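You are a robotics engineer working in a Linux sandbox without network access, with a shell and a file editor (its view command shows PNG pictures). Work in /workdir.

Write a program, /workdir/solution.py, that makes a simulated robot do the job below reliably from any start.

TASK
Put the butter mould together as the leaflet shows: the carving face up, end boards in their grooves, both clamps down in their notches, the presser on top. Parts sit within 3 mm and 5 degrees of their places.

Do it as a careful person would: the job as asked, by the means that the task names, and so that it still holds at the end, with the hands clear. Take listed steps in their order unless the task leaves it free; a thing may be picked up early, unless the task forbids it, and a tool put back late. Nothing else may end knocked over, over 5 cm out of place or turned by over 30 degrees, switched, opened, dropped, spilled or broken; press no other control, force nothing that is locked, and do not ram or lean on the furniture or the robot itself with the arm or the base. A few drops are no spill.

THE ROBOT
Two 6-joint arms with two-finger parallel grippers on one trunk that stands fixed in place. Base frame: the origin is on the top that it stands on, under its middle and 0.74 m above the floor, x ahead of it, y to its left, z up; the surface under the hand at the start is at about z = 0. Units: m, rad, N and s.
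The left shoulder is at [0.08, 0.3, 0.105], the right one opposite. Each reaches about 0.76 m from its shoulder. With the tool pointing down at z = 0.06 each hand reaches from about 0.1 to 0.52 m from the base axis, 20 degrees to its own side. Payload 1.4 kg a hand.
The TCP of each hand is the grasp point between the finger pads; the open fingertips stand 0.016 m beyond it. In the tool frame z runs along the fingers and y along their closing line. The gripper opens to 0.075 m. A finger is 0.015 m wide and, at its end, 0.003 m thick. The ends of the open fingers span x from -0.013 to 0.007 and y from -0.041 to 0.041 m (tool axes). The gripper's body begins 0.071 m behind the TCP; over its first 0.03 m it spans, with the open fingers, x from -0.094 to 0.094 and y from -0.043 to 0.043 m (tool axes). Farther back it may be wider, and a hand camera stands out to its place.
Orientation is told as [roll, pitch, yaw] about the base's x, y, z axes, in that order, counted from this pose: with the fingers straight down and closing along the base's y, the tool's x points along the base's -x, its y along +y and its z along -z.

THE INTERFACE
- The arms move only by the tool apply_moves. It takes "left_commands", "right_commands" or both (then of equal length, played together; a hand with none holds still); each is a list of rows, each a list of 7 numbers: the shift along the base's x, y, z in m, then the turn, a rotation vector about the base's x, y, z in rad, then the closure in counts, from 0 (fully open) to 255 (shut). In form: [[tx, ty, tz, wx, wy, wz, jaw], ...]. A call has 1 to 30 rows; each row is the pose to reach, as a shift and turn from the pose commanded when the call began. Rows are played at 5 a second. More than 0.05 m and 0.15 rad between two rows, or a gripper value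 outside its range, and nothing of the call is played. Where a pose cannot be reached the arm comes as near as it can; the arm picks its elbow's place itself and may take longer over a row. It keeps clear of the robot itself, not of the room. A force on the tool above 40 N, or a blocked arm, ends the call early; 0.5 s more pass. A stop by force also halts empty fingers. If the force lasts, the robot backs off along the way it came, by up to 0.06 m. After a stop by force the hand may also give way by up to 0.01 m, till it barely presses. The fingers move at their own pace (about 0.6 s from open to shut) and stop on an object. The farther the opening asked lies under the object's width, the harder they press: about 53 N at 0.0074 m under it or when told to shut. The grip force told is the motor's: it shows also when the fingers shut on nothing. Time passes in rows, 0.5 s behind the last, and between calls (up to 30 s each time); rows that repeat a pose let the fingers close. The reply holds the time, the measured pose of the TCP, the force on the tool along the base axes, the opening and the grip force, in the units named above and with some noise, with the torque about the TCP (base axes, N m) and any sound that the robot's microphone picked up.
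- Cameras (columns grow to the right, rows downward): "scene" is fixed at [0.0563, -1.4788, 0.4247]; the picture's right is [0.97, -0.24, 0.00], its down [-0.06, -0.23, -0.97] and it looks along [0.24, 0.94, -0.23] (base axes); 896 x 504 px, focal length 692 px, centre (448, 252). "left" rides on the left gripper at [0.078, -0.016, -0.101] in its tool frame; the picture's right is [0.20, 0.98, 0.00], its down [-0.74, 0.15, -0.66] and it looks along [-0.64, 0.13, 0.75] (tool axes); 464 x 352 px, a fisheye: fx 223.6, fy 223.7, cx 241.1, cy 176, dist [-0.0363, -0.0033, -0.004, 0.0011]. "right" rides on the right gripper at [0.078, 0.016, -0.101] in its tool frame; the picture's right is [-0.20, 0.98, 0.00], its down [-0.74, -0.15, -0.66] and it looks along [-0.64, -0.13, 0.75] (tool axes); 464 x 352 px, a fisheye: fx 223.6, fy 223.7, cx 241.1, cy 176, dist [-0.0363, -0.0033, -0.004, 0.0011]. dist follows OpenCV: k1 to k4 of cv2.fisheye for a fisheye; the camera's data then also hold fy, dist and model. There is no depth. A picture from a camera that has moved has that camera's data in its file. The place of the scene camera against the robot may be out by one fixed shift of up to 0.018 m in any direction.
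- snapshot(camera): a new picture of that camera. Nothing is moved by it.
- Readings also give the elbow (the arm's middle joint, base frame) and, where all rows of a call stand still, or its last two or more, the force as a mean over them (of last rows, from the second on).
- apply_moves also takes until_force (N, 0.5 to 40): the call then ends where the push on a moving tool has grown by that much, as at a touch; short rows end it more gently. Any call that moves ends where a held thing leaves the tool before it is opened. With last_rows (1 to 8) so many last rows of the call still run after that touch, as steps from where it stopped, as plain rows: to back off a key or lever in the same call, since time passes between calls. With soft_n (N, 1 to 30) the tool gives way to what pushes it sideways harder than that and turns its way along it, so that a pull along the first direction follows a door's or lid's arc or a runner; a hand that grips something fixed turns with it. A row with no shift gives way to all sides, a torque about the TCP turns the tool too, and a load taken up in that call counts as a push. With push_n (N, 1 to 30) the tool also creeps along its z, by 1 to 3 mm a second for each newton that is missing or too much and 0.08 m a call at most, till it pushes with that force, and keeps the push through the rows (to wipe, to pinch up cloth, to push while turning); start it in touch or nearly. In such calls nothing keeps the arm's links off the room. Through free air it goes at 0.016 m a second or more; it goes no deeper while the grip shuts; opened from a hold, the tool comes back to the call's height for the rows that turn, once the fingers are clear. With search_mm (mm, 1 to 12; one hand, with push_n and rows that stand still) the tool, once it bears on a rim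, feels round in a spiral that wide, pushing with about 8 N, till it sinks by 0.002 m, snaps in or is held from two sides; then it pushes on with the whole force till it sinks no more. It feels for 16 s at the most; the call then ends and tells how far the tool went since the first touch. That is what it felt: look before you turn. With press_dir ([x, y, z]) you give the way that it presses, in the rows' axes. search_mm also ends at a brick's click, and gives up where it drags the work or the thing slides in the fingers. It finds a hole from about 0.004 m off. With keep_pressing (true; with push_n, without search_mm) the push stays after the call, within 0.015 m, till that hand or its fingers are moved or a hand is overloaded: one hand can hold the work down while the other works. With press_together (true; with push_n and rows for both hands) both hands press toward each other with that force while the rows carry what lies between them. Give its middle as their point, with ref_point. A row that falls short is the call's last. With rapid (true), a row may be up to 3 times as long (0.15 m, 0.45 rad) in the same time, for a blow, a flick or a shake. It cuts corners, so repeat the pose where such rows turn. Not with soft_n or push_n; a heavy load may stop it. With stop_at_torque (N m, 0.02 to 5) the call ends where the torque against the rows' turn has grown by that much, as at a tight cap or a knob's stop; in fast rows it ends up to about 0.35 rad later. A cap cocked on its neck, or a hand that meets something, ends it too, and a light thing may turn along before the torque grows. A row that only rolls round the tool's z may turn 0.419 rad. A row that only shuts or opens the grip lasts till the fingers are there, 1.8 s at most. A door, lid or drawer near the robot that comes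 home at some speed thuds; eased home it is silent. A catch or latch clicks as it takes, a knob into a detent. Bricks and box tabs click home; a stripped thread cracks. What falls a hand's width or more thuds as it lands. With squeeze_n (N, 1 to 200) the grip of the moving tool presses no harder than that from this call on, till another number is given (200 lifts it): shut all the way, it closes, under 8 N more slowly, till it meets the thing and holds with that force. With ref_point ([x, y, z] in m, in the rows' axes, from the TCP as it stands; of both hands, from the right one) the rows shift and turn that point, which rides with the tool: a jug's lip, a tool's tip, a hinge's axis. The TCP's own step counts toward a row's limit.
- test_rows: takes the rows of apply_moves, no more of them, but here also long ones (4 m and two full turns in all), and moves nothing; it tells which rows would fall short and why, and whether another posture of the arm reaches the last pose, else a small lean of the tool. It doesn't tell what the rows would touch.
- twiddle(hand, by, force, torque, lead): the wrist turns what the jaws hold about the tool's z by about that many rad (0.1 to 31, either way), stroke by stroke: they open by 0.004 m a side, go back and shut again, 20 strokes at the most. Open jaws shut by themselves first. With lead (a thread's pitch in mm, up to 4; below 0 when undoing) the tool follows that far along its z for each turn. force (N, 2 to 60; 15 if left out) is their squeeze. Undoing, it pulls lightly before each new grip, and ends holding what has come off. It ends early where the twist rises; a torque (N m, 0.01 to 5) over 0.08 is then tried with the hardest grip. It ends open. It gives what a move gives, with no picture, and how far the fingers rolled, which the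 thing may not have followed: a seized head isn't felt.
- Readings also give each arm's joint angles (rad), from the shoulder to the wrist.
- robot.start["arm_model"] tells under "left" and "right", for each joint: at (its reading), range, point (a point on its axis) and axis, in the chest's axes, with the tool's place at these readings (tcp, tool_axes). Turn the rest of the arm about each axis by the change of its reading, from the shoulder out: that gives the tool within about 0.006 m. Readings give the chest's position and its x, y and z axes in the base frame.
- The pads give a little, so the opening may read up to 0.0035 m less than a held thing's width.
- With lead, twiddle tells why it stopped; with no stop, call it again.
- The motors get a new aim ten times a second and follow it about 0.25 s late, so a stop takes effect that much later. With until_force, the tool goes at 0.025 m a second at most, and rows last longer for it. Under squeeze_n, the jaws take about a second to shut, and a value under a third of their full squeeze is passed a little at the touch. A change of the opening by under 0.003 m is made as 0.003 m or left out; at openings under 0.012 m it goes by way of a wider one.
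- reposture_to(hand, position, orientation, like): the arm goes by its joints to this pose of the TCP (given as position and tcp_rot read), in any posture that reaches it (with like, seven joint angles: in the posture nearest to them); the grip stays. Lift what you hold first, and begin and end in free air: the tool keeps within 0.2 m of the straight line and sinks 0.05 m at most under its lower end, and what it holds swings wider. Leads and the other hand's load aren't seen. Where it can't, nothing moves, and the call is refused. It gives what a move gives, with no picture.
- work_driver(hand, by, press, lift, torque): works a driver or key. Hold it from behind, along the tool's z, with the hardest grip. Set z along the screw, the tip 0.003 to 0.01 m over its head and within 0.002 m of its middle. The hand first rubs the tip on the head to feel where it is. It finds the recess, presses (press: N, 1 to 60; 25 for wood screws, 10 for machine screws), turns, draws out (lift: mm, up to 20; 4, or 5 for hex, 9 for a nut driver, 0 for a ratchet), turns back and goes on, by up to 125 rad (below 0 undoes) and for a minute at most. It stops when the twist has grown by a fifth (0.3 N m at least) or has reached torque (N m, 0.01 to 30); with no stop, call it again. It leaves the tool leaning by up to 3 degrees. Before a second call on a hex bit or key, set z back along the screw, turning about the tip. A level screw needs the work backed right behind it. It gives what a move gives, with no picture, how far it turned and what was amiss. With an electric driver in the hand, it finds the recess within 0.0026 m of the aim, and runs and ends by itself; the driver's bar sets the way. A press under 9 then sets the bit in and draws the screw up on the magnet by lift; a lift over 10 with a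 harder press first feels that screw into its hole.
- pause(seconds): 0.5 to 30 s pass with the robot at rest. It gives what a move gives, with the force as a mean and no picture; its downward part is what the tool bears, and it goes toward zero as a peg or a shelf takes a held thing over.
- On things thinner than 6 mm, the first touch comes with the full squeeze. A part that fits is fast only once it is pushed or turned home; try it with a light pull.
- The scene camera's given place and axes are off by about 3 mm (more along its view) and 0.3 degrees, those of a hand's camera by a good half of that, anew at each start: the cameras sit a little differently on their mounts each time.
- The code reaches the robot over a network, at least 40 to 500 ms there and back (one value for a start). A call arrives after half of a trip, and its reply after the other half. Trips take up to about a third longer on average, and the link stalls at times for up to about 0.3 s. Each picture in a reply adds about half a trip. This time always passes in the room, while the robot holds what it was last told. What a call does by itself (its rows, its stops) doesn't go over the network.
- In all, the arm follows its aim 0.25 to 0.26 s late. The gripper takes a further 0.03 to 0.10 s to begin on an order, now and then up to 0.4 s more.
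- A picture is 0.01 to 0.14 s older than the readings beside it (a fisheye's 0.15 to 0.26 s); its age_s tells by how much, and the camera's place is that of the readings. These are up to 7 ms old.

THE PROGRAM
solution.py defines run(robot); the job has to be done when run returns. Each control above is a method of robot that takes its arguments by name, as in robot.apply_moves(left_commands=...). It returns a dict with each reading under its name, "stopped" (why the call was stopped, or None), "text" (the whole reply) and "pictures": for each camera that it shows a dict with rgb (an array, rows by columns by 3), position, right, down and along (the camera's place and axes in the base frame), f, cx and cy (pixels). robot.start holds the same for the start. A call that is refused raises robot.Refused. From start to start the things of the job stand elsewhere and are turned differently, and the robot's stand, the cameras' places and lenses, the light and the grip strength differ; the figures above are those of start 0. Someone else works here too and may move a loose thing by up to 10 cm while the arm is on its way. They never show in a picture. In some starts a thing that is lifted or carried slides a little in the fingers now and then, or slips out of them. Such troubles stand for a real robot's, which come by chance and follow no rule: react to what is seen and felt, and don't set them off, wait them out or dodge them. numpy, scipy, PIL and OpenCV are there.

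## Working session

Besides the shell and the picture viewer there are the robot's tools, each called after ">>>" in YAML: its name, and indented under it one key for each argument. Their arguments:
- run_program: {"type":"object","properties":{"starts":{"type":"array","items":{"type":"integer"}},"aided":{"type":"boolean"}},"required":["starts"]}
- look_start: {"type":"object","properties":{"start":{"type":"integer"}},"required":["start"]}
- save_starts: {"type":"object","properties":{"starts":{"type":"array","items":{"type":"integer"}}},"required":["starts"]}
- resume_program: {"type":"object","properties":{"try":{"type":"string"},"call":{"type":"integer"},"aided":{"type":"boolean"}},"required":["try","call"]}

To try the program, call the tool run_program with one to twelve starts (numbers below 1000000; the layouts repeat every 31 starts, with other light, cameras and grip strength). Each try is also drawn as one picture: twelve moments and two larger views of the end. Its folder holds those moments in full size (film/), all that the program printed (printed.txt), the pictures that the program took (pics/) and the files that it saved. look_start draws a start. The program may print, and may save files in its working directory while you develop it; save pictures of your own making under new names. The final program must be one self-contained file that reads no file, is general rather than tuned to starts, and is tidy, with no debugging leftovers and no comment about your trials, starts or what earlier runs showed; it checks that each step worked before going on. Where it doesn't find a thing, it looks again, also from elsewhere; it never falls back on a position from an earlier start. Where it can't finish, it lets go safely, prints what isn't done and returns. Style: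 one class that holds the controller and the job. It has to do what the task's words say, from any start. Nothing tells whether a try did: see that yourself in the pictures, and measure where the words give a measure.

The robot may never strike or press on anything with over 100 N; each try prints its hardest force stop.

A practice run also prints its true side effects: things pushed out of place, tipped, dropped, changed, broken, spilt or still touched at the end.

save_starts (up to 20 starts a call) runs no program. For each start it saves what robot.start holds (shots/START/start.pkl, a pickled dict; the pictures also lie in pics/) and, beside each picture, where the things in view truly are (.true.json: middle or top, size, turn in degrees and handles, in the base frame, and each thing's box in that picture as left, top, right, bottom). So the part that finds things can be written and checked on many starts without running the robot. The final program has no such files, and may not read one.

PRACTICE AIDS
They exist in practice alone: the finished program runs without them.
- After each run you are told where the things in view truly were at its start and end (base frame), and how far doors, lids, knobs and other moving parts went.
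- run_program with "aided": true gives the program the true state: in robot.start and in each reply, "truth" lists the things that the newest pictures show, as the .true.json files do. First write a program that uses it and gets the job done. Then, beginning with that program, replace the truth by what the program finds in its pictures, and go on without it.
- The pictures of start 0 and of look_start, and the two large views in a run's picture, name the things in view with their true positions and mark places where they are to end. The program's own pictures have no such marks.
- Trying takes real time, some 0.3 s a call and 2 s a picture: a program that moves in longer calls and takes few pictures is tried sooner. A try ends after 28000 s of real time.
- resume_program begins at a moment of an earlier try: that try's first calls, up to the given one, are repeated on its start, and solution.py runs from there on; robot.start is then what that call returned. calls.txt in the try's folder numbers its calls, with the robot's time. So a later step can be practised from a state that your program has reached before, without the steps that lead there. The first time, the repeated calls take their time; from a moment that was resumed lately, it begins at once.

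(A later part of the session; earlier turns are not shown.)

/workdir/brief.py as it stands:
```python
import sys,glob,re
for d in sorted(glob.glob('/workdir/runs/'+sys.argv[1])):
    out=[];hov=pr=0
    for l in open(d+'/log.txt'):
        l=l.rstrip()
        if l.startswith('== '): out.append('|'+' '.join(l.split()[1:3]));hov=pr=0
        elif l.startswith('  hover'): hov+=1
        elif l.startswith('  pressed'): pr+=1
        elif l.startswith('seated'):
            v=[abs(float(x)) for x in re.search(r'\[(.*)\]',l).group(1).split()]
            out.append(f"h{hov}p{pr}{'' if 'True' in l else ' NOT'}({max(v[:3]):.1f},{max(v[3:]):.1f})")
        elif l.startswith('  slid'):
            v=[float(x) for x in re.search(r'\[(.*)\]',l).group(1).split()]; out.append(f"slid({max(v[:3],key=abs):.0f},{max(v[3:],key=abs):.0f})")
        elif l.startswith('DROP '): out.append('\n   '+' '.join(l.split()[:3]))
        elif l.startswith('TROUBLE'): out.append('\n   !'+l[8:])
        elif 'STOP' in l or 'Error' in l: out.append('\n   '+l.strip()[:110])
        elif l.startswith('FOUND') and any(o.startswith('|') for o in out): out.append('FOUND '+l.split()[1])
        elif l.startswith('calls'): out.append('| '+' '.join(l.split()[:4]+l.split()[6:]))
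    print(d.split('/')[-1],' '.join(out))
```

```bash
cd /workdir && cat src/ctl.py
```

```text
class ButterMould:
    """The controller of both arms and the job itself. A step that goes wrong raises RuntimeError."""

    def __init__(self, robot):
        self.robot = robot
        self.rng = np.random.default_rng(0)
        self.arms = {}
        for hand in SIGN:
            q, lens = read_joints(robot.start, hand), robot.start["pictures"][hand]
            self.arms[hand] = SimpleNamespace(
                q=q, goal=q, aim=forward(hand, q)[-1], astray=True, bias=np.zeros(6), jaw=0, width=robot.start[hand + "_width"],
                lens=lens, mount=inv(forward(hand, q)[-1]) @ camera_pose(lens), errors=np.zeros(len(ARM_ERRORS)), fix=np.eye(4),
                held=None, grip=None, grasp=None, anchor=None)
        self.sightings, self.stations, self.doubt = [], np.zeros((0, 3)), np.diag(np.tile(ARM_ERRORS, 2) ** 2)
        self.things, self.lookouts, self.scenery = [], [], (np.eye(4), FAR_HALF)
        for kind, holders in LANDMARKS.items():
            mark = self.add(kind)
            for part, place in holders:
                self.add(part, mark, place)
        self.add("presser")
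        self.add("plate")
        self.base, self.base_spot = self.all("base")[0], None
        self.task, self.busy = (self.base, None), None

    # ---- the things on the table

    def add(self, kind, home=None, place=None):
        """Lists a thing. Its home is the landmark that it rests on, and its place there is known if it stands in a holder or seat."""
        self.things.append(SimpleNamespace(
            number=len(self.things), kind=kind, T=np.eye(4) if place is None else place, home=home, place=place,
            seen=False, lost=home is None, station=None, touched=True, sought=0, failures=0, tried=[]))
        return self.things[-1]

    def all(self, kind):
        return [t for t in self.things if t.kind == kind]

    def firm_on(self, mark):
        """The parts that stand in a landmark's holders or seats."""
        return [t for t in self.things if t.home is mark and t.place is not None]

    def holder(self, thing):
        """The hand that holds a thing, if any."""
        return next((hand for hand, arm in self.arms.items() if arm.held is thing), None)

    def move(self, mark, T):
        """Takes a landmark, and all that rests on it, to be elsewhere."""
        shift = T @ inv(mark.T)
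        for t in self.things:
            if t is mark or t.home is mark:
                t.T = shift @ t.T

    def lose(self, thing):
        thing.lost, thing.touched, thing.home, thing.place = True, True, None, None

    def rest(self, thing, T):
        """Notes where a part is seen, on which landmark, and whether it sits in a seat."""
        thing.T, thing.seen, thing.lost = T, True, False
        if thing.place is not None and apart(T, thing.home.T @ thing.place, SHAPES[thing.kind].corners) < 0.004:
            return
        middle = apply(T, [SHAPES[thing.kind].middle]) * (1, 1, 0) + (0, 0, 0.004)
        marks = [m for m in self.things if m.kind in LANDMARKS and m.seen and box_gaps(middle, m.T, SHAPES[m.kind].boxes) < 0]
        thing.home, thing.place = next(iter(marks), None), None
        for seat in np.concatenate(STEPS[thing.kind]):
            if thing.home is self.base and apart(T, self.base.T @ seat, SHAPES[thing.kind].corners) < 0.004:
                thing.place = seat

    # ---- the arms' true geometry

    def tool(self, hand, q=None):
        """The true pose of the tool for joint readings (the latest ones if none are given)."""
        arm = self.arms[hand]
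        q = arm.q if q is None else q
        return arm.fix @ footing(hand, arm.errors) @ forward(hand, q + skew(q, arm.errors))[-1]

    def solve(self, hand, T):
        """The joint readings at which the tool is truly at T."""
        arm = self.arms[hand]
        q = true = joints(hand, inv(arm.fix @ footing(hand, arm.errors)) @ T)
        for _ in range(3):
            q = true - skew(q, arm.errors)
        return q

    def mount(self, hand):
        """The camera's true pose in the tool frame."""
        return self.arms[hand].mount @ twist(self.arms[hand].errors[16:])

    def in_hand(self, hand):
        """The pose of the held part in the tool frame."""
        return self.mount(hand) @ self.arms[hand].grasp

    def carry(self):
        """Brings the poses of held parts up to date."""
        for hand, arm in self.arms.items():
            if arm.held is not None:
                arm.held.T = self.tool(hand) @ self.in_hand(hand)

    def misfits(self, hand, sightings, errors, stations):
        """Twists from the camera poses that were seen to those that arm errors and landmark stations predict."""
        q, seen, at = (np.array([getattr(s, key) for s in sightings]) for key in ("q", "camera", "station"))
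        errors, stations = errors[..., None, :], stations[..., at, :]
        camera = footing(hand, errors) @ forward(hand, q + skew(q, errors))[-1] @ self.arms[hand].mount @ twist(errors[..., 16:])
        return untwist(inv(flat(stations[..., 0], stations[..., 1], 0, stations[..., 2]) @ seen) @ camera)

    def slopes(self, hand, sightings):
        """The misfits of one arm's sightings, and their derivatives by all arm errors and stations."""
        errors, n, step = self.arms[hand].errors, len(ARM_ERRORS), 1e-5
        by_arm = self.misfits(hand, sightings, errors + step * np.eye(n + 1, n, -1), self.stations)
        by_station = self.misfits(hand, sightings, errors, self.stations + step * np.eye(3)[:, None])
        J = np.zeros((len(sightings), 6, 2 * n + self.stations.size))
        first = n * list(SIGN).index(hand)
        J[:, :, first:first + n] = np.moveaxis(by_arm[1:] - by_arm[0], 0, -1) / step
        for i, s in enumerate(sightings):
            J[i, :, 2 * n + 3 * s.station:][:, :3] = (by_station[:, i] - by_arm[0, i]).T / step
        return by_arm[0], J

    def calibrate(self):
        """Fits the errors of both arms and the stations of the landmarks to all sightings."""
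        n, before = len(ARM_ERRORS), self.stations.copy()
        for turn in range(3):
            H = np.diag(np.r_[np.tile(ARM_ERRORS, 2) ** -2.0, np.ones(self.stations.size)])
            g = H @ np.concatenate([arm.errors for arm in self.arms.values()] + [np.zeros(self.stations.size)])
            for hand in SIGN:
                own = [s for s in self.sightings if s.hand == hand]
                if own:
                    misfit, J = self.slopes(hand, own)
                    weight = np.array([s.weight for s in own])
                    misfit, J = (weight @ misfit[..., None])[..., 0], weight @ J
                    trust = 1 / np.sqrt(1 + norm(misfit) ** 2 / 16)
                    if turn == 0 and own[-1] is self.sightings[-1]:
                        trust[-1] = 1
                    misfit, J = (misfit * trust[:, None]).ravel(), (J * trust[:, None, None]).reshape(-1, len(g))
                    H, g = H + J.T @ J, g + J.T @ misfit
            self.doubt = inv(H)
            step = -self.doubt @ g
            for k, arm in enumerate(self.arms.values()):
                arm.errors = arm.errors + step[k * n:(k + 1) * n]
            self.stations = self.stations + step[2 * n:].reshape(-1, 3)
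        for mark in self.things:
            if mark.station is not None:
                (x0, y0, yaw0), (x, y, yaw) = before[mark.station], self.stations[mark.station]
                self.move(mark, flat(x, y, 0, yaw) @ inv(flat(x0, y0, 0, yaw0)) @ mark.T)

    # ---- moving

    def note(self, reply):
        """Takes the readings from a reply, and notices a part that has left the fingers."""
        for hand, arm in self.arms.items():
            arm.q, arm.width = read_joints(reply, hand), reply[hand + "_width"]
        self.carry()
        for hand, arm in self.arms.items():
            if arm.held is not None and arm.width < arm.grip.width - 0.007:
                thing, arm.held = arm.held, None
                thing.T = flat(*thing.T[:2, 3], 0, yaw_of(thing.T))
                self.lose(thing)
                raise RuntimeError(f"the {thing.kind} slipped out of the {hand} hand")

    def take_over(self, hand):
        """Commands an arm to where it is believed to be commanded, so that its commanded pose is known."""
        arm = self.arms[hand]
        angles = Rotation.from_matrix((arm.aim @ TOOL_DOWN)[:3, :3]).as_euler("xyz")
        arm.astray = False
        self.note(self.robot.reposture_to(hand=hand, position=arm.aim[:3, 3].tolist(), orientation=angles.tolist()))

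    def play(self, hand, way, opening=None):
        """Sends the arm through joint readings, adding rows where a step would be too long."""
        arm = self.arms[hand]
        if opening is not None:
            arm.jaw = float(np.clip(255 * (1 - opening / FULL_OPEN), 0, 255))
        way, poses = np.array(way) + arm.bias, []
        for q0, q1 in zip([joints(hand, arm.aim), *way], way):
            fine = forward(hand, np.linspace(q0, q1, 9))[-1]
            pace = max(norm(np.diff(fine[:, :3, 3], axis=0)).max() / 0.035, norm(untwist(inv(fine[:-1]) @ fine[1:])[:, 3:]).max() / 0.125)
            poses += list(forward(hand, np.linspace(q0, q1, int(8 * pace) + 2)[1:])[-1])
        poses = np.array(poses)
        while len(poses):
            turns = untwist(poses[:30] @ inv(arm.aim))[:, 3:]
            count = int(np.argmax(np.r_[norm(turns) > 1.7, True]))
            rows = np.c_[poses[:count, :3, 3] - arm.aim[:3, 3], turns[:count], [arm.jaw] * count]
            reply = self.robot.apply_moves(**{hand + "_commands": rows.tolist()})
            arm.aim, poses = poses[count - 1], poses[count:]
            arm.astray |= any("out of reach" in key for key in reply)
            if reply["stopped"]:
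                arm.aim, arm.bias, arm.astray = forward(hand, read_joints(reply, hand))[-1], np.zeros(6), True
            arm.goal = joints(hand, arm.aim) - arm.bias
            self.note(reply)
            if reply["stopped"]:
                raise RuntimeError(f"the {hand} arm was stopped: {reply['stopped']}")

    def line(self, hand, T, step=0.01):
        """Joint readings on the straight way from the tool's goal to T."""
        A = self.tool(hand, self.arms[hand].goal)
        return list(self.solve(hand, between(A, T, int(apart(A, T, 0.06 * np.eye(3)) / step) + 1)))

    @staticmethod
    def shake(q, count=10, first=2.2, last=0.6):
        """A tremble about joint readings, or along a way of them, which frees the joints from their friction."""
        return list(q + (np.linspace(first, last, count) * (-1) ** np.arange(count))[:, None] * FRICTION)

    def off(self, hand, T):
        """How far the underside of the held part, or else a fingertip, is from where it would be with the tool at T."""
        held = self.arms[hand].held
        points = [(0, y, FINGERTIP) for y in (-0.02, 0.02)] if held is None else apply(self.in_hand(hand), SHAPES[held.kind].corners[::2])
        return apart(self.tool(hand), T, points)

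    def settle(self, hand, T, within, rounds):
        """Brings the tool to T in free air, learning by how much the arm has to be sent beyond it."""
        arm = self.arms[hand]
        way, q = self.line(hand, T), self.solve(hand, T)
        for _ in range(rounds):
            self.play(hand, way + self.shake(q) + [q, q])
            arm.bias, way = np.clip(arm.bias + 0.5 * (q - arm.q), -0.03, 0.03), []
            if self.off(hand, T) < within:
                break

    # ---- keeping clear

    def balls(self, hand, q):
        """Centres and radii of balls that cover a hand and what it holds, and, as the last ten, its arm."""
        arm = self.arms[hand]
        centres, radii = hand_balls(hand, arm.width)
        if arm.held is not None:
            skin = apply(self.in_hand(hand), SHAPES[arm.held.kind].skin)
            centres, radii = np.r_[centres, skin], np.r_[radii, np.zeros(len(skin))]
        frames = [arm.fix @ footing(hand, arm.errors) @ F for F in forward(hand, q + skew(q, arm.errors))]
        links = [np.linspace(frames[k][..., :3, 3], frames[k + 1][..., :3, 3], 5, axis=-2) for k in (1, 2)]
        return np.concatenate([apply(frames[-1], centres)] + links, -2), np.r_[radii, [0.048] * 10]

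    def room(self, centres, radii, without=None, floor=0.0, fixtures=FIXTURES):
        """The clearance, up to 5 cm, of sets of balls from the table and from all that stands on it."""
        things = [(t.T, SHAPES[t.kind].boxes) for t in self.things if t.seen and t is not without and not self.holder(t)]
        radii = np.broadcast_to(radii, centres.shape[:-1])
        gap = np.minimum(centres[..., 2] - radii - floor, 0.05)
        for T, boxes in [(np.eye(4), box[None]) for box in fixtures] + [self.scenery] + things:
            bounds = np.stack([boxes[..., 0].min(0), boxes[..., 1].max(0)], -1)[None]
            near = box_gaps(centres, T, bounds) - radii < gap
            gap[near] = np.minimum(gap[near], box_gaps(centres[near], T, boxes) - radii[near])
        return gap.min(-1)

    def gaps(self, hand, q):
        """The clearance of an arm on its travels, at each of some joint readings."""
        centres, radii = self.balls(hand, q)
        others, sizes = self.balls(OTHER[hand], self.arms[OTHER[hand]].q)
        between_arms = (cdist(centres.reshape(-1, 3), others) - sizes).min(1).reshape(len(q), -1) - radii
        return np.minimum(self.room(centres[:, :-10], radii[:-10], floor=TRAVEL_HEIGHT - 0.045), between_arms.min(1))

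    def ascent(self, hand, q):
        """Joint readings on the way straight up from q to travelling height; the tool leans where the arm runs out of reach."""
        T = raised(self.tool(hand, q), np.arange(0, 0.2, 0.015))[:, None]
        leans = np.linspace(0, 0.9, 31)
        leaned = pose(turn=np.outer(leans, (np.sin(q[0]), -np.cos(q[0]), 0))) @ T
        leaned[..., :3, 3] = T[..., :3, 3]
        ways = self.solve(hand, leaned)
        way = ways[np.arange(len(ways)), np.argmax(np.minimum(margin(ways), 0.03) - 0.01 * leans, 1)]
        way[0] = q
        centres, radii = self.balls(hand, way)
        lowest = (centres[..., 2] - radii)[:, :-10].min(1)
        return list(way[:np.argmax(np.minimum(lowest, TRAVEL_HEIGHT)) + 1])

    def route(self, hand, start, goal):
        """Waypoints, if any are needed, of a clear way between two sets of joint readings."""
        levers = np.array([0.35, 0.35, 0.3, 0.25, 0.2, 0.12])
        nodes, known = np.array([start, goal]), {}
        ends = self.gaps(hand, nodes)

        def clear(i, j, wanted):
            if (i, j) not in known:
                q = np.linspace(nodes[i], nodes[j], int(norm((nodes[i] - nodes[j]) * levers) / 0.015) + 2)
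                asked = np.minimum(wanted, (ends[:, None] - 0.003 + 0.15 * norm((q - nodes[:2, None]) * levers)).min(0))
                known[i, j] = (self.gaps(hand, q) >= asked).all()
            return known[i, j]

        if clear(0, 1, 0.03):
            return []
        for wanted, spread in product((0.03, 0.01), (0.12, 0.25, 0.5)):
            t = self.rng.uniform(-0.3, 1.3, (500, 1)).clip(0, 1)
            q = start * (1 - t) + goal * t + spread * self.rng.normal(size=(500, 6)) * (0.4, 1, 1, 1, 0.4, 0.2)
            q = q[margin(q) > 0.05]
            nodes, known = np.r_[nodes[:2], q[self.gaps(hand, q) > wanted + 0.005][:100] if len(q) else q], {}
            length = norm((nodes[:, None] - nodes) * levers)
            total = length[0, 2:, None] + length[2:, 2:] + length[2:, 1]
            for i, j in np.transpose(np.unravel_index(np.argsort(total, None), total.shape)) + 2:
                if len(known) < 300 and clear(0, i, wanted) and clear(j, 1, wanted) and clear(i, j, wanted):
                    return [nodes[i], nodes[j]]
        raise RuntimeError(f"there is no clear way for the {hand} arm")

    def travel(self, hand, goal):
        """Lifts a hand to travelling height and takes it to joint readings up there."""
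        arm = self.arms[hand]
        rise = self.ascent(hand, arm.goal)
        if arm.astray:
            self.play(hand, rise)
            self.take_over(hand)
            rise = rise[-1:]
        way = [*rise, rise[-1], *self.route(hand, rise[-1], goal), goal, goal]
        arm.bias = np.zeros(6)
        self.play(hand, way)

    def park(self, hand):
        """Draws a hand back, high and to its own side."""
        rest = np.array([0.6 * SIGN[hand], -0.5, 1.9, 1.1, np.pi / 2, 0.0])
        if np.abs(self.arms[hand].goal - rest).max() > 0.01:
            self.travel(hand, rest)

    def approach(self, hand, thing, target):
        """Brings the tool down to the pose that target() gives, looking at a thing from high up and again from there."""
        for turn in range(4):
            way = self.ascent(hand, self.solve(hand, target()))[::-1]
            if turn and self.off(hand, self.tool(hand, way[0])) < 0.03:
                self.play(hand, way + way[-1:])
                return self.look(hand, thing)
            self.travel(hand, way[0])
            self.look(hand, thing)
        raise RuntimeError(f"the {hand} hand does not get over the {thing.kind}")
```

```bash
cd /workdir && python3 brief.py '021_start115' | tail -40; grep -n "" runs/021_start115/log.txt | sed -n 1,5p; ls runs/021_start115
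```

```text
021_start115 |base right |plate right h1p2(0.6,0.3) |side left h2p1(0.3,0.3) |side left 
   DROP side 0.066 
   !the side slipped out of the left hand @ 95 FOUND side |side left h1p1(0.3,0.2) |end left h1p1(0.3,0.2) |end left 
   DROP end 0.055 
   !the end slipped out of the left hand @ 160 FOUND end |end right 
   !the end is not where it was @ 171 FOUND end |end left slid(-4,-2) h1p1(0.4,0.3) |clamp right h2p1(0.3,0.4) |clamp right 
   DROP clamp 0.085 
   !the clamp slipped out of the right hand @ 241 FOUND clamp |clamp right |hand over |clamp left 
   !the clamp is not where it was @ 276 | calls 371 pics 109 cpu 138
1:DROPS [np.str_('end'), np.str_('side'), np.str_('clamp')]
2:   truth base [ 238. -189.   14.] yaw 59.0 tilt 0
3:   truth side [212. 216.  42.] yaw 87.0 tilt 0
4:   truth end [365. 265.  37.] yaw -93.0 tilt 0
5:   truth clamp [ 180. -419.   34.] yaw -90.0 tilt 0
calls.txt
film
film.png
log.txt
pics
printed.txt
record.pkl
solution.py
```

```bash
cd /workdir && cat src/dev.py src/exp9.py src/exp7.py; cat lib.py; cat brief.py
```

```text
import pickle, json, time, traceback, os
np.set_printoptions(precision=2,suppress=True,linewidth=200)
KIND={'butter mould base':'base','grooved mould side':'side','mould end board':'end','mould clamp':'clamp','carved print plate':'plate','butter presser':'presser','mould side board':'rack','mould presser board':'tray'}
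def mm(T):
    t=untwist(T); return np.r_[t[:3]*1000,np.degrees(t[3:])]
LOG=[]
def log(*a):
    LOG.append(' '.join(str(x) for x in a))
class Counted:
    def __init__(s,robot): s.r=robot; s.n=0; s.start=robot.start; s.Refused=robot.Refused; s.last=robot.start; s.pics=0; s.t=0; s.truth=None; s.known=[]
    def __getattr__(s,name):
        def call(**kw):
            s.n+=1
            if name=='snapshot': s.pics+=1
            r=getattr(s.r,name)(**kw)
            if 'truth' in r and name=='snapshot':
                tr=r['truth']; s.truth=tr['things'] if isinstance(tr,dict) else tr
                for t in s.truth:
                    key=(t['name'],np.array([*t['centre'],t.get('tilt',0)/500]))
                    if not any(k==key[0] and np.abs(v-key[1]).max()<0.004 for k,v in s.known):
                        s.known.append(key); log('   truth',KIND.get(t['name'],t['name']),(np.array(t['centre'])*1000).round(),'yaw',t.get('yaw'),'tilt',t.get('tilt'))
            if 't' in r: s.t=r['t']; s.last=r
            if r.get('stopped'): log('   STOP',s.n,r['stopped'],[r[h+'_position'] for h in SIGN])
            odd=[k for k in r if 'reach' in k or 'sound' in k or 'short' in k or 'hear' in k]
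            if odd: log('   ODD',s.n,[(k,r[k]) for k in odd])
            return r
        return call
class Dev(ButterMould):
    quiet=False
    def __init__(s,robot):
        super().__init__(Counted(robot)); s.record=[]; s.nview=0; s.views=[]
    def state(s):
        return pickle.dumps({k:v for k,v in s.__dict__.items() if k not in('robot','record','views','arms')}|dict(arms=s.arms))
    def snap(s,hand):
        v=super().snap(hand); s.nview+=1; v['n']=s.nview; v['call']=s.robot.n; v['width']=s.arms[hand].width; v['mount']=s.mount(hand); v['truth']=s.robot.truth
        lens={h:a.lens for h,a in s.arms.items()}
        for a in s.arms.values(): a.lens={k:x for k,x in a.lens.items() if k!='rgb'}
        s.views.append({k:x for k,x in v.items() if k!='image'}|dict(state=s.state()))
        for h,a in s.arms.items(): a.lens=lens[h]
        return v
    def discover_landmark(s,*a):
        s.quiet=True; super().discover_landmark(*a); s.quiet=False
    def discover_part(s,*a):
        s.quiet=True; super().discover_part(*a); s.quiet=False
    def saw(s,view,bodies,result,what):
        txt='none' if result is None else ' '.join(f"{b['kind']}:{m:.2f}/{c:.0f}" for b,m,c in zip(bodies,result['match'],result['cover']))
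        if result is not None: txt+=f" s {result['score']:.1f} d {mm(inv(view['C'])@result['C']) if what=='camera' else mm(inv(bodies[0]['T'])@result['T'][0])}"
        if not s.quiet: log(f"  fit {len(s.record)} pic {view['n']} call {view['call']} {view['hand']}",txt)
        s.record.append(dict(n=view['n'],res=None if result is None else dict(edges=dict(uv=result['edges']['uv'].astype(np.float32)),near=result['near']),text=txt))
    def trace(s,text,hand=None,T=None):
        if hand is None: return log(text,'@',s.robot.n)
        a=s.arms[hand]; G=s.in_hand(hand) if a.held is not None else np.eye(4)
        r=s.robot.last
        log(' ',text,'@',s.robot.n,mm(inv(T@G)@s.tool(hand)@G),'w',a.width,'F',r.get(hand+'_force'),'bias',np.degrees(a.bias).round(1))
    def save(s):
        log('calls',s.robot.n,'pics',s.robot.pics,'t',s.robot.t,'cpu',round(time.process_time()))
        for h,a in s.arms.items(): log(h,'foot',mm(twist(a.errors[:6])),'off',np.degrees(a.errors[6:12]),'sag',a.errors[12:16]*1000,'mount',mm(twist(a.errors[16:])))
        open('log.txt','w').write('\n'.join(LOG)+'\n'); pickle.dump(dict(fits=s.record,views=s.views),open('record.pkl','wb'))
class Dropper(Dev):
    def __init__(s,robot):
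        super().__init__(robot); s.dice=np.random.default_rng(int(robot.start['pictures']['left']['rgb'].sum()))
        s.drops=list(s.dice.choice(['plate','side','side','end','end','clamp','clamp','presser'],3,replace=False)); log('DROPS',s.drops)
    def lift(s,hand):
        a=s.arms[hand]
        if a.held.kind in s.drops and s.dice.random()<(0.6 if len(s.unseated(a.held.kind))>1 else 1):
            s.drops.remove(a.held.kind); h=s.dice.uniform(0.04,0.095)
            way=s.line(hand,raised(s.tool(hand,a.goal),h),0.007)
            way=[q for q in way if margin(q)>0.01] or [a.goal]
            s.play(hand,way); log('DROP',a.held.kind,round(h,3),mm(a.held.T))
            s.play(hand,way[-1:]*3,min(a.width+s.dice.uniform(0.005,0.03),0.075)); s.play(hand,way[-1:]*3,0)
        super().lift(hand)
def run(robot):
    s=Dropper(robot)
    try:
        s.work()
        s.finish()
    except Exception: log(traceback.format_exc()[-1200:]); print(traceback.format_exc().split('\n')[-2])
    s.save()
def run(robot):
    s=Dev(robot)
    try:
        s.work()
        s.finish()
    except Exception: log(traceback.format_exc()[-1200:]); print(traceback.format_exc().split('\n')[-2])
    s.save()
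import sys,glob,pickle,time
exec(compile(''.join(open(f'/workdir/src/{_f}.py').read() for _f in ('kin','model','vis','srch','ctl','see','job','dev')),'/tmp/all.py','exec'))
open('/tmp/all.py','w').write(''.join(open(f'/workdir/src/{_f}.py').read() for _f in ('kin','model','vis','srch','ctl','see','job','dev')))
exec(open('/workdir/src/tools.py').read())
import sys,glob,re
for d in sorted(glob.glob('/workdir/runs/'+sys.argv[1])):
    out=[];hov=pr=0
    for l in open(d+'/log.txt'):
        l=l.rstrip()
        if l.startswith('== '): out.append('|'+' '.join(l.split()[1:3]));hov=pr=0
        elif l.startswith('  hover'): hov+=1
        elif l.startswith('  pressed'): pr+=1
        elif l.startswith('seated'):
            v=[abs(float(x)) for x in re.search(r'\[(.*)\]',l).group(1).split()]
            out.append(f"h{hov}p{pr}{'' if 'True' in l else ' NOT'}({max(v[:3]):.1f},{max(v[3:]):.1f})")
        elif l.startswith('  slid'):
            v=[float(x) for x in re.search(r'\[(.*)\]',l).group(1).split()]; out.append(f"slid({max(v[:3],key=abs):.0f},{max(v[3:],key=abs):.0f})")
        elif l.startswith('DROP '): out.append('\n   '+' '.join(l.split()[:3]))
        elif l.startswith('TROUBLE'): out.append('\n   !'+l[8:])
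        elif 'STOP' in l or 'Error' in l: out.append('\n   '+l.strip()[:110])
        elif l.startswith('FOUND') and any(o.startswith('|') for o in out): out.append('FOUND '+l.split()[1])
        elif l.startswith('calls'): out.append('| '+' '.join(l.split()[:4]+l.split()[6:]))
    print(d.split('/')[-1],' '.join(out))
```

```bash
cd /workdir && grep -n "DROP clamp" runs/021_start115/log.txt; awk '/DROP clamp/{f=1} f' runs/021_start115/log.txt | cut -c1-190 | head -70
```

```text
327:DROP clamp 0.085 [ 192.36 -416.24   91.01   -0.52    0.12  -88.98]
DROP clamp 0.085 [ 192.36 -416.24   91.01   -0.52    0.12  -88.98]
TROUBLE the clamp slipped out of the right hand @ 241
   truth clamp [ 138. -417.   14.] yaw -91.0 tilt 107
  fit 261 pic 66 call 243 right tray:1.00/41 s 39.4 d [-0.23  0.03  0.25 -0.34  0.    0.04]
  fit 262 pic 66 call 243 right presser:0.96/22 s 18.5 d [-0.16  0.14  0.23 -0.8   0.08 -0.24]
  fit 263 pic 66 call 243 right presser:1.00/22 s 19.9 d [-0.29 -0.45  1.25 -2.65  0.25 -0.4 ]
  clamp? match 0.92 cover 33 score 21 colour 0.92 room -4 @ 243
FOUND clamp [ 179.4  -413.66   13.01   76.61  -73.96  -67.52] @ 243
== clamp right cost 1.83 grip [ 0.02  0.01  0.04 -1.57  0.14 -0.14] 0.030 @ 243
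  fit 269 pic 67 call 245 right clamp:0.80/37 s 16.9 d [-1.58  0.25 -1.27 -0.56  0.86  0.08]
  fit 270 pic 67 call 245 right clamp:0.84/39 s 22.2 d [-1.62  5.79 -1.98  2.52  1.05  2.09]
  fit 271 pic 68 call 247 right clamp:0.86/29 s 18.2 d [-0.17  0.97  0.09 -0.66  0.25  0.01]
  fit 272 pic 68 call 247 right clamp:0.88/29 s 19.7 d [-0.29  2.41 -0.14 -0.43  0.42  0.65]
  at grip @ 249 [-0.21  0.15 -2.67 -0.11 -0.22  0.09] w 0.0299 F [-0.1, -2.0, 2.1] bias [-0.  -0.1 -0.   0.1 -0.  -0. ]
  gripped @ 250 [ 0.03  0.33 -3.9  -0.13 -0.21  0.03] w 0.0215 F [-0.3, -1.6, 4.9] bias [-0.  -0.1 -0.   0.1 -0.  -0. ]
== hand over 0.34 [ 0.34 -0.05  0.21 -0.04  1.43  2.07] grip [-0.01  0.    0.05  0.14 -0.    3.14] @ 251
   truth clamp [339. -37. 220.] yaw 149.0 tilt 69
  fit 273 pic 69 call 255 right clamp:0.74/24 s 9.8 d [ 0.27 -0.23  0.08 -0.04  0.13 -0.07]
  fit 274 pic 69 call 255 right clamp:0.68/26 s 9.2 d [ 0.34 -0.23  0.03 -0.04  0.13 -0.68]
  fit 275 pic 70 call 258 left clamp:0.69/19 s 2.6 d [ 1.19  1.16 -0.81 -0.6   0.86  0.98]
  fit 276 pic 70 call 258 left clamp:0.79/20 s 9.6 d [ 1.4   4.5  -0.94  3.31  0.71  1.71]
  fit 277 pic 71 call 260 left clamp:0.85/28 s 16.1 d [-0.98 -0.6   0.65  0.39  0.02  0.03]
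  fit 278 pic 71 call 260 left clamp:0.84/27 s 16.2 d [-1.13 -0.67  1.04  0.23  0.24 -0.  ]
  at grip @ 262 [-0.91  0.   -0.14 -0.14 -0.08  0.07] w 0.034 F [5.1, -0.6, 2.3] bias [-0.  -0.  -0.1 -0.   0.  -0.1]
  gripped @ 263 [-1.03 -1.72 -0.05  0.37  0.01 -0.05] w 0.0111 F [3.6, 0.2, 2.3] bias [-0.  -0.  -0.1 -0.   0.  -0.1]
   truth clamp [322. 462.  25.] yaw 112.0 tilt 3
  fit 279 pic 72 call 270 left clamp:0.89/26 s 14.0 d [ 0.48 -0.88 -0.12 -0.33 -0.19 -0.01]
  fit 280 pic 72 call 270 left clamp:0.90/26 s 14.3 d [ 0.54 -0.91 -0.91 -0.24  0.02 -0.01]
   ODD 272 [('heard', 'thud')]
== clamp left cost 0.96 grip [ 0.01  0.    0.05  0.   -0.17  0.  ] 0.034 @ 273
   truth clamp [ 281.  398. -671.] yaw -74.0 tilt 90
  fit 281 pic 73 call 276 left clamp:0.04/26 s -14.3 d [-0.04  0.32  0.05 -0.31 -0.05 -0.03]
  fit 282 pic 73 call 276 left clamp:0.05/26 s -14.4 d [ 1.31  0.29  0.42  0.07  0.61 -1.25]
TROUBLE the clamp is not where it was @ 276
  fit 283 pic 74 call 278 left rack:1.00/15 s 12.7 d [ 3.78 -3.26 15.98 -0.41  3.99  1.1 ]
  clamp? match 0.26 cover 13 score -4 colour -0.02 room 3 @ 278
  clamp? match 0.15 cover 12 score -5 colour 0.11 room 29 @ 278
  clamp? match 0.32 cover 23 score -5 colour -0.02 room 12 @ 278
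  clamp? match 0.19 cover 15 score -5 colour 0.12 room 21 @ 278
  clamp? match 0.05 cover 36 score -20 colour -0.50 room 18 @ 278
no clamp [323.45 481.28  19.47  -1.    -2.15 113.62] @ 278
  fit 289 pic 75 call 280 left rack:1.00/29 s 27.8 d [-0.4  -5.14 13.55  1.07  3.61  1.66]
  clamp? match 0.48 cover 18 score 0 colour -0.13 room -10 @ 280
  clamp? match 0.44 cover 14 score -2 colour -0.07 room -6 @ 280
  clamp? match 0.14 cover 30 score -14 colour -0.41 room 19 @ 280
no clamp [323.45 481.28  19.47  -1.    -2.15 113.62] @ 280
  fit 293 pic 76 call 282 left base:1.00/9 side:0.00/0 side:0.00/0 end:0.00/0 end:0.00/0 clamp:0.00/0 plate:0.00/0 s 7.5 d [-0.02  0.43  0.34 -0.08 -0.02 -0.01]
  fit 294 pic 76 call 282 left rack:0.96/42 s 35.8 d [-0.57 -0.15  0.66  0.04  0.11 -0.06]
  clamp? match 0.04 cover 3 score -2 colour 0.28 room 9 @ 282
  clamp? match 0.17 cover 6 score -2 colour 0.23 room 5 @ 282
  clamp? match 0.13 cover 6 score -3 colour 0.49 room -3 @ 282
  clamp? match 0.00 cover 0 score -inf colour 0.00 room 19 @ 282
no clamp [323.45 481.28  19.47  -1.    -2.15 113.62] @ 282
  fit 299 pic 77 call 285 right tray:0.86/46 s 31.8 d [ 0.1  -0.44  0.64 -0.2   0.26  0.  ]
  fit 300 pic 77 call 285 right presser:0.95/23 s 18.7 d [ 0.69  0.01  0.08 -0.72  0.18  0.11]
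  fit 301 pic 77 call 285 right presser:0.96/23 s 19.5 d [ 0.83 -0.01  0.1  -1.93  0.39  0.23]
  clamp? match 0.63 cover 8 score 3 colour 0.13 room -43 @ 285
  clamp? match 0.56 cover 9 score 1 colour 0.13 room -36 @ 285
  clamp? match 0.47 cover 9 score 0 colour 0.15 room -40 @ 285
  clamp? match 0.25 cover 7 score -2 colour -0.20 room 4 @ 285
  clamp? match 0.00 cover 0 score -inf colour 0.00 room 19 @ 285
no clamp [323.45 481.28  19.47  -1.    -2.15 113.62] @ 285
  fit 307 pic 78 call 287 right base:0.92/39 side:0.95/35 side:0.89/30 end:1.00/11 end:0.98/14 clamp:0.91/15 plate:0.91/12 s 88.4 d [ 0.8   0.8  -0.96  0.16  0.04  0.29]
  clamp? match 0.43 cover 14 score -2 colour 0.58 room 9 @ 287
  clamp? match 0.44 cover 16 score -2 colour 0.52 room 4 @ 287
  clamp? match 0.38 cover 14 score -2 colour 0.50 room 16 @ 287
  clamp? match 0.37 cover 19 score -4 colour 0.44 room 10 @ 287
  clamp? match 0.00 cover 0 score -inf colour 0.00 room 19 @ 287
no clamp [323.45 481.28  19.47  -1.    -2.15 113.62] @ 287
  clamp? match 0.43 cover 14 score -2 colour 0.36 room -4 @ 290
```

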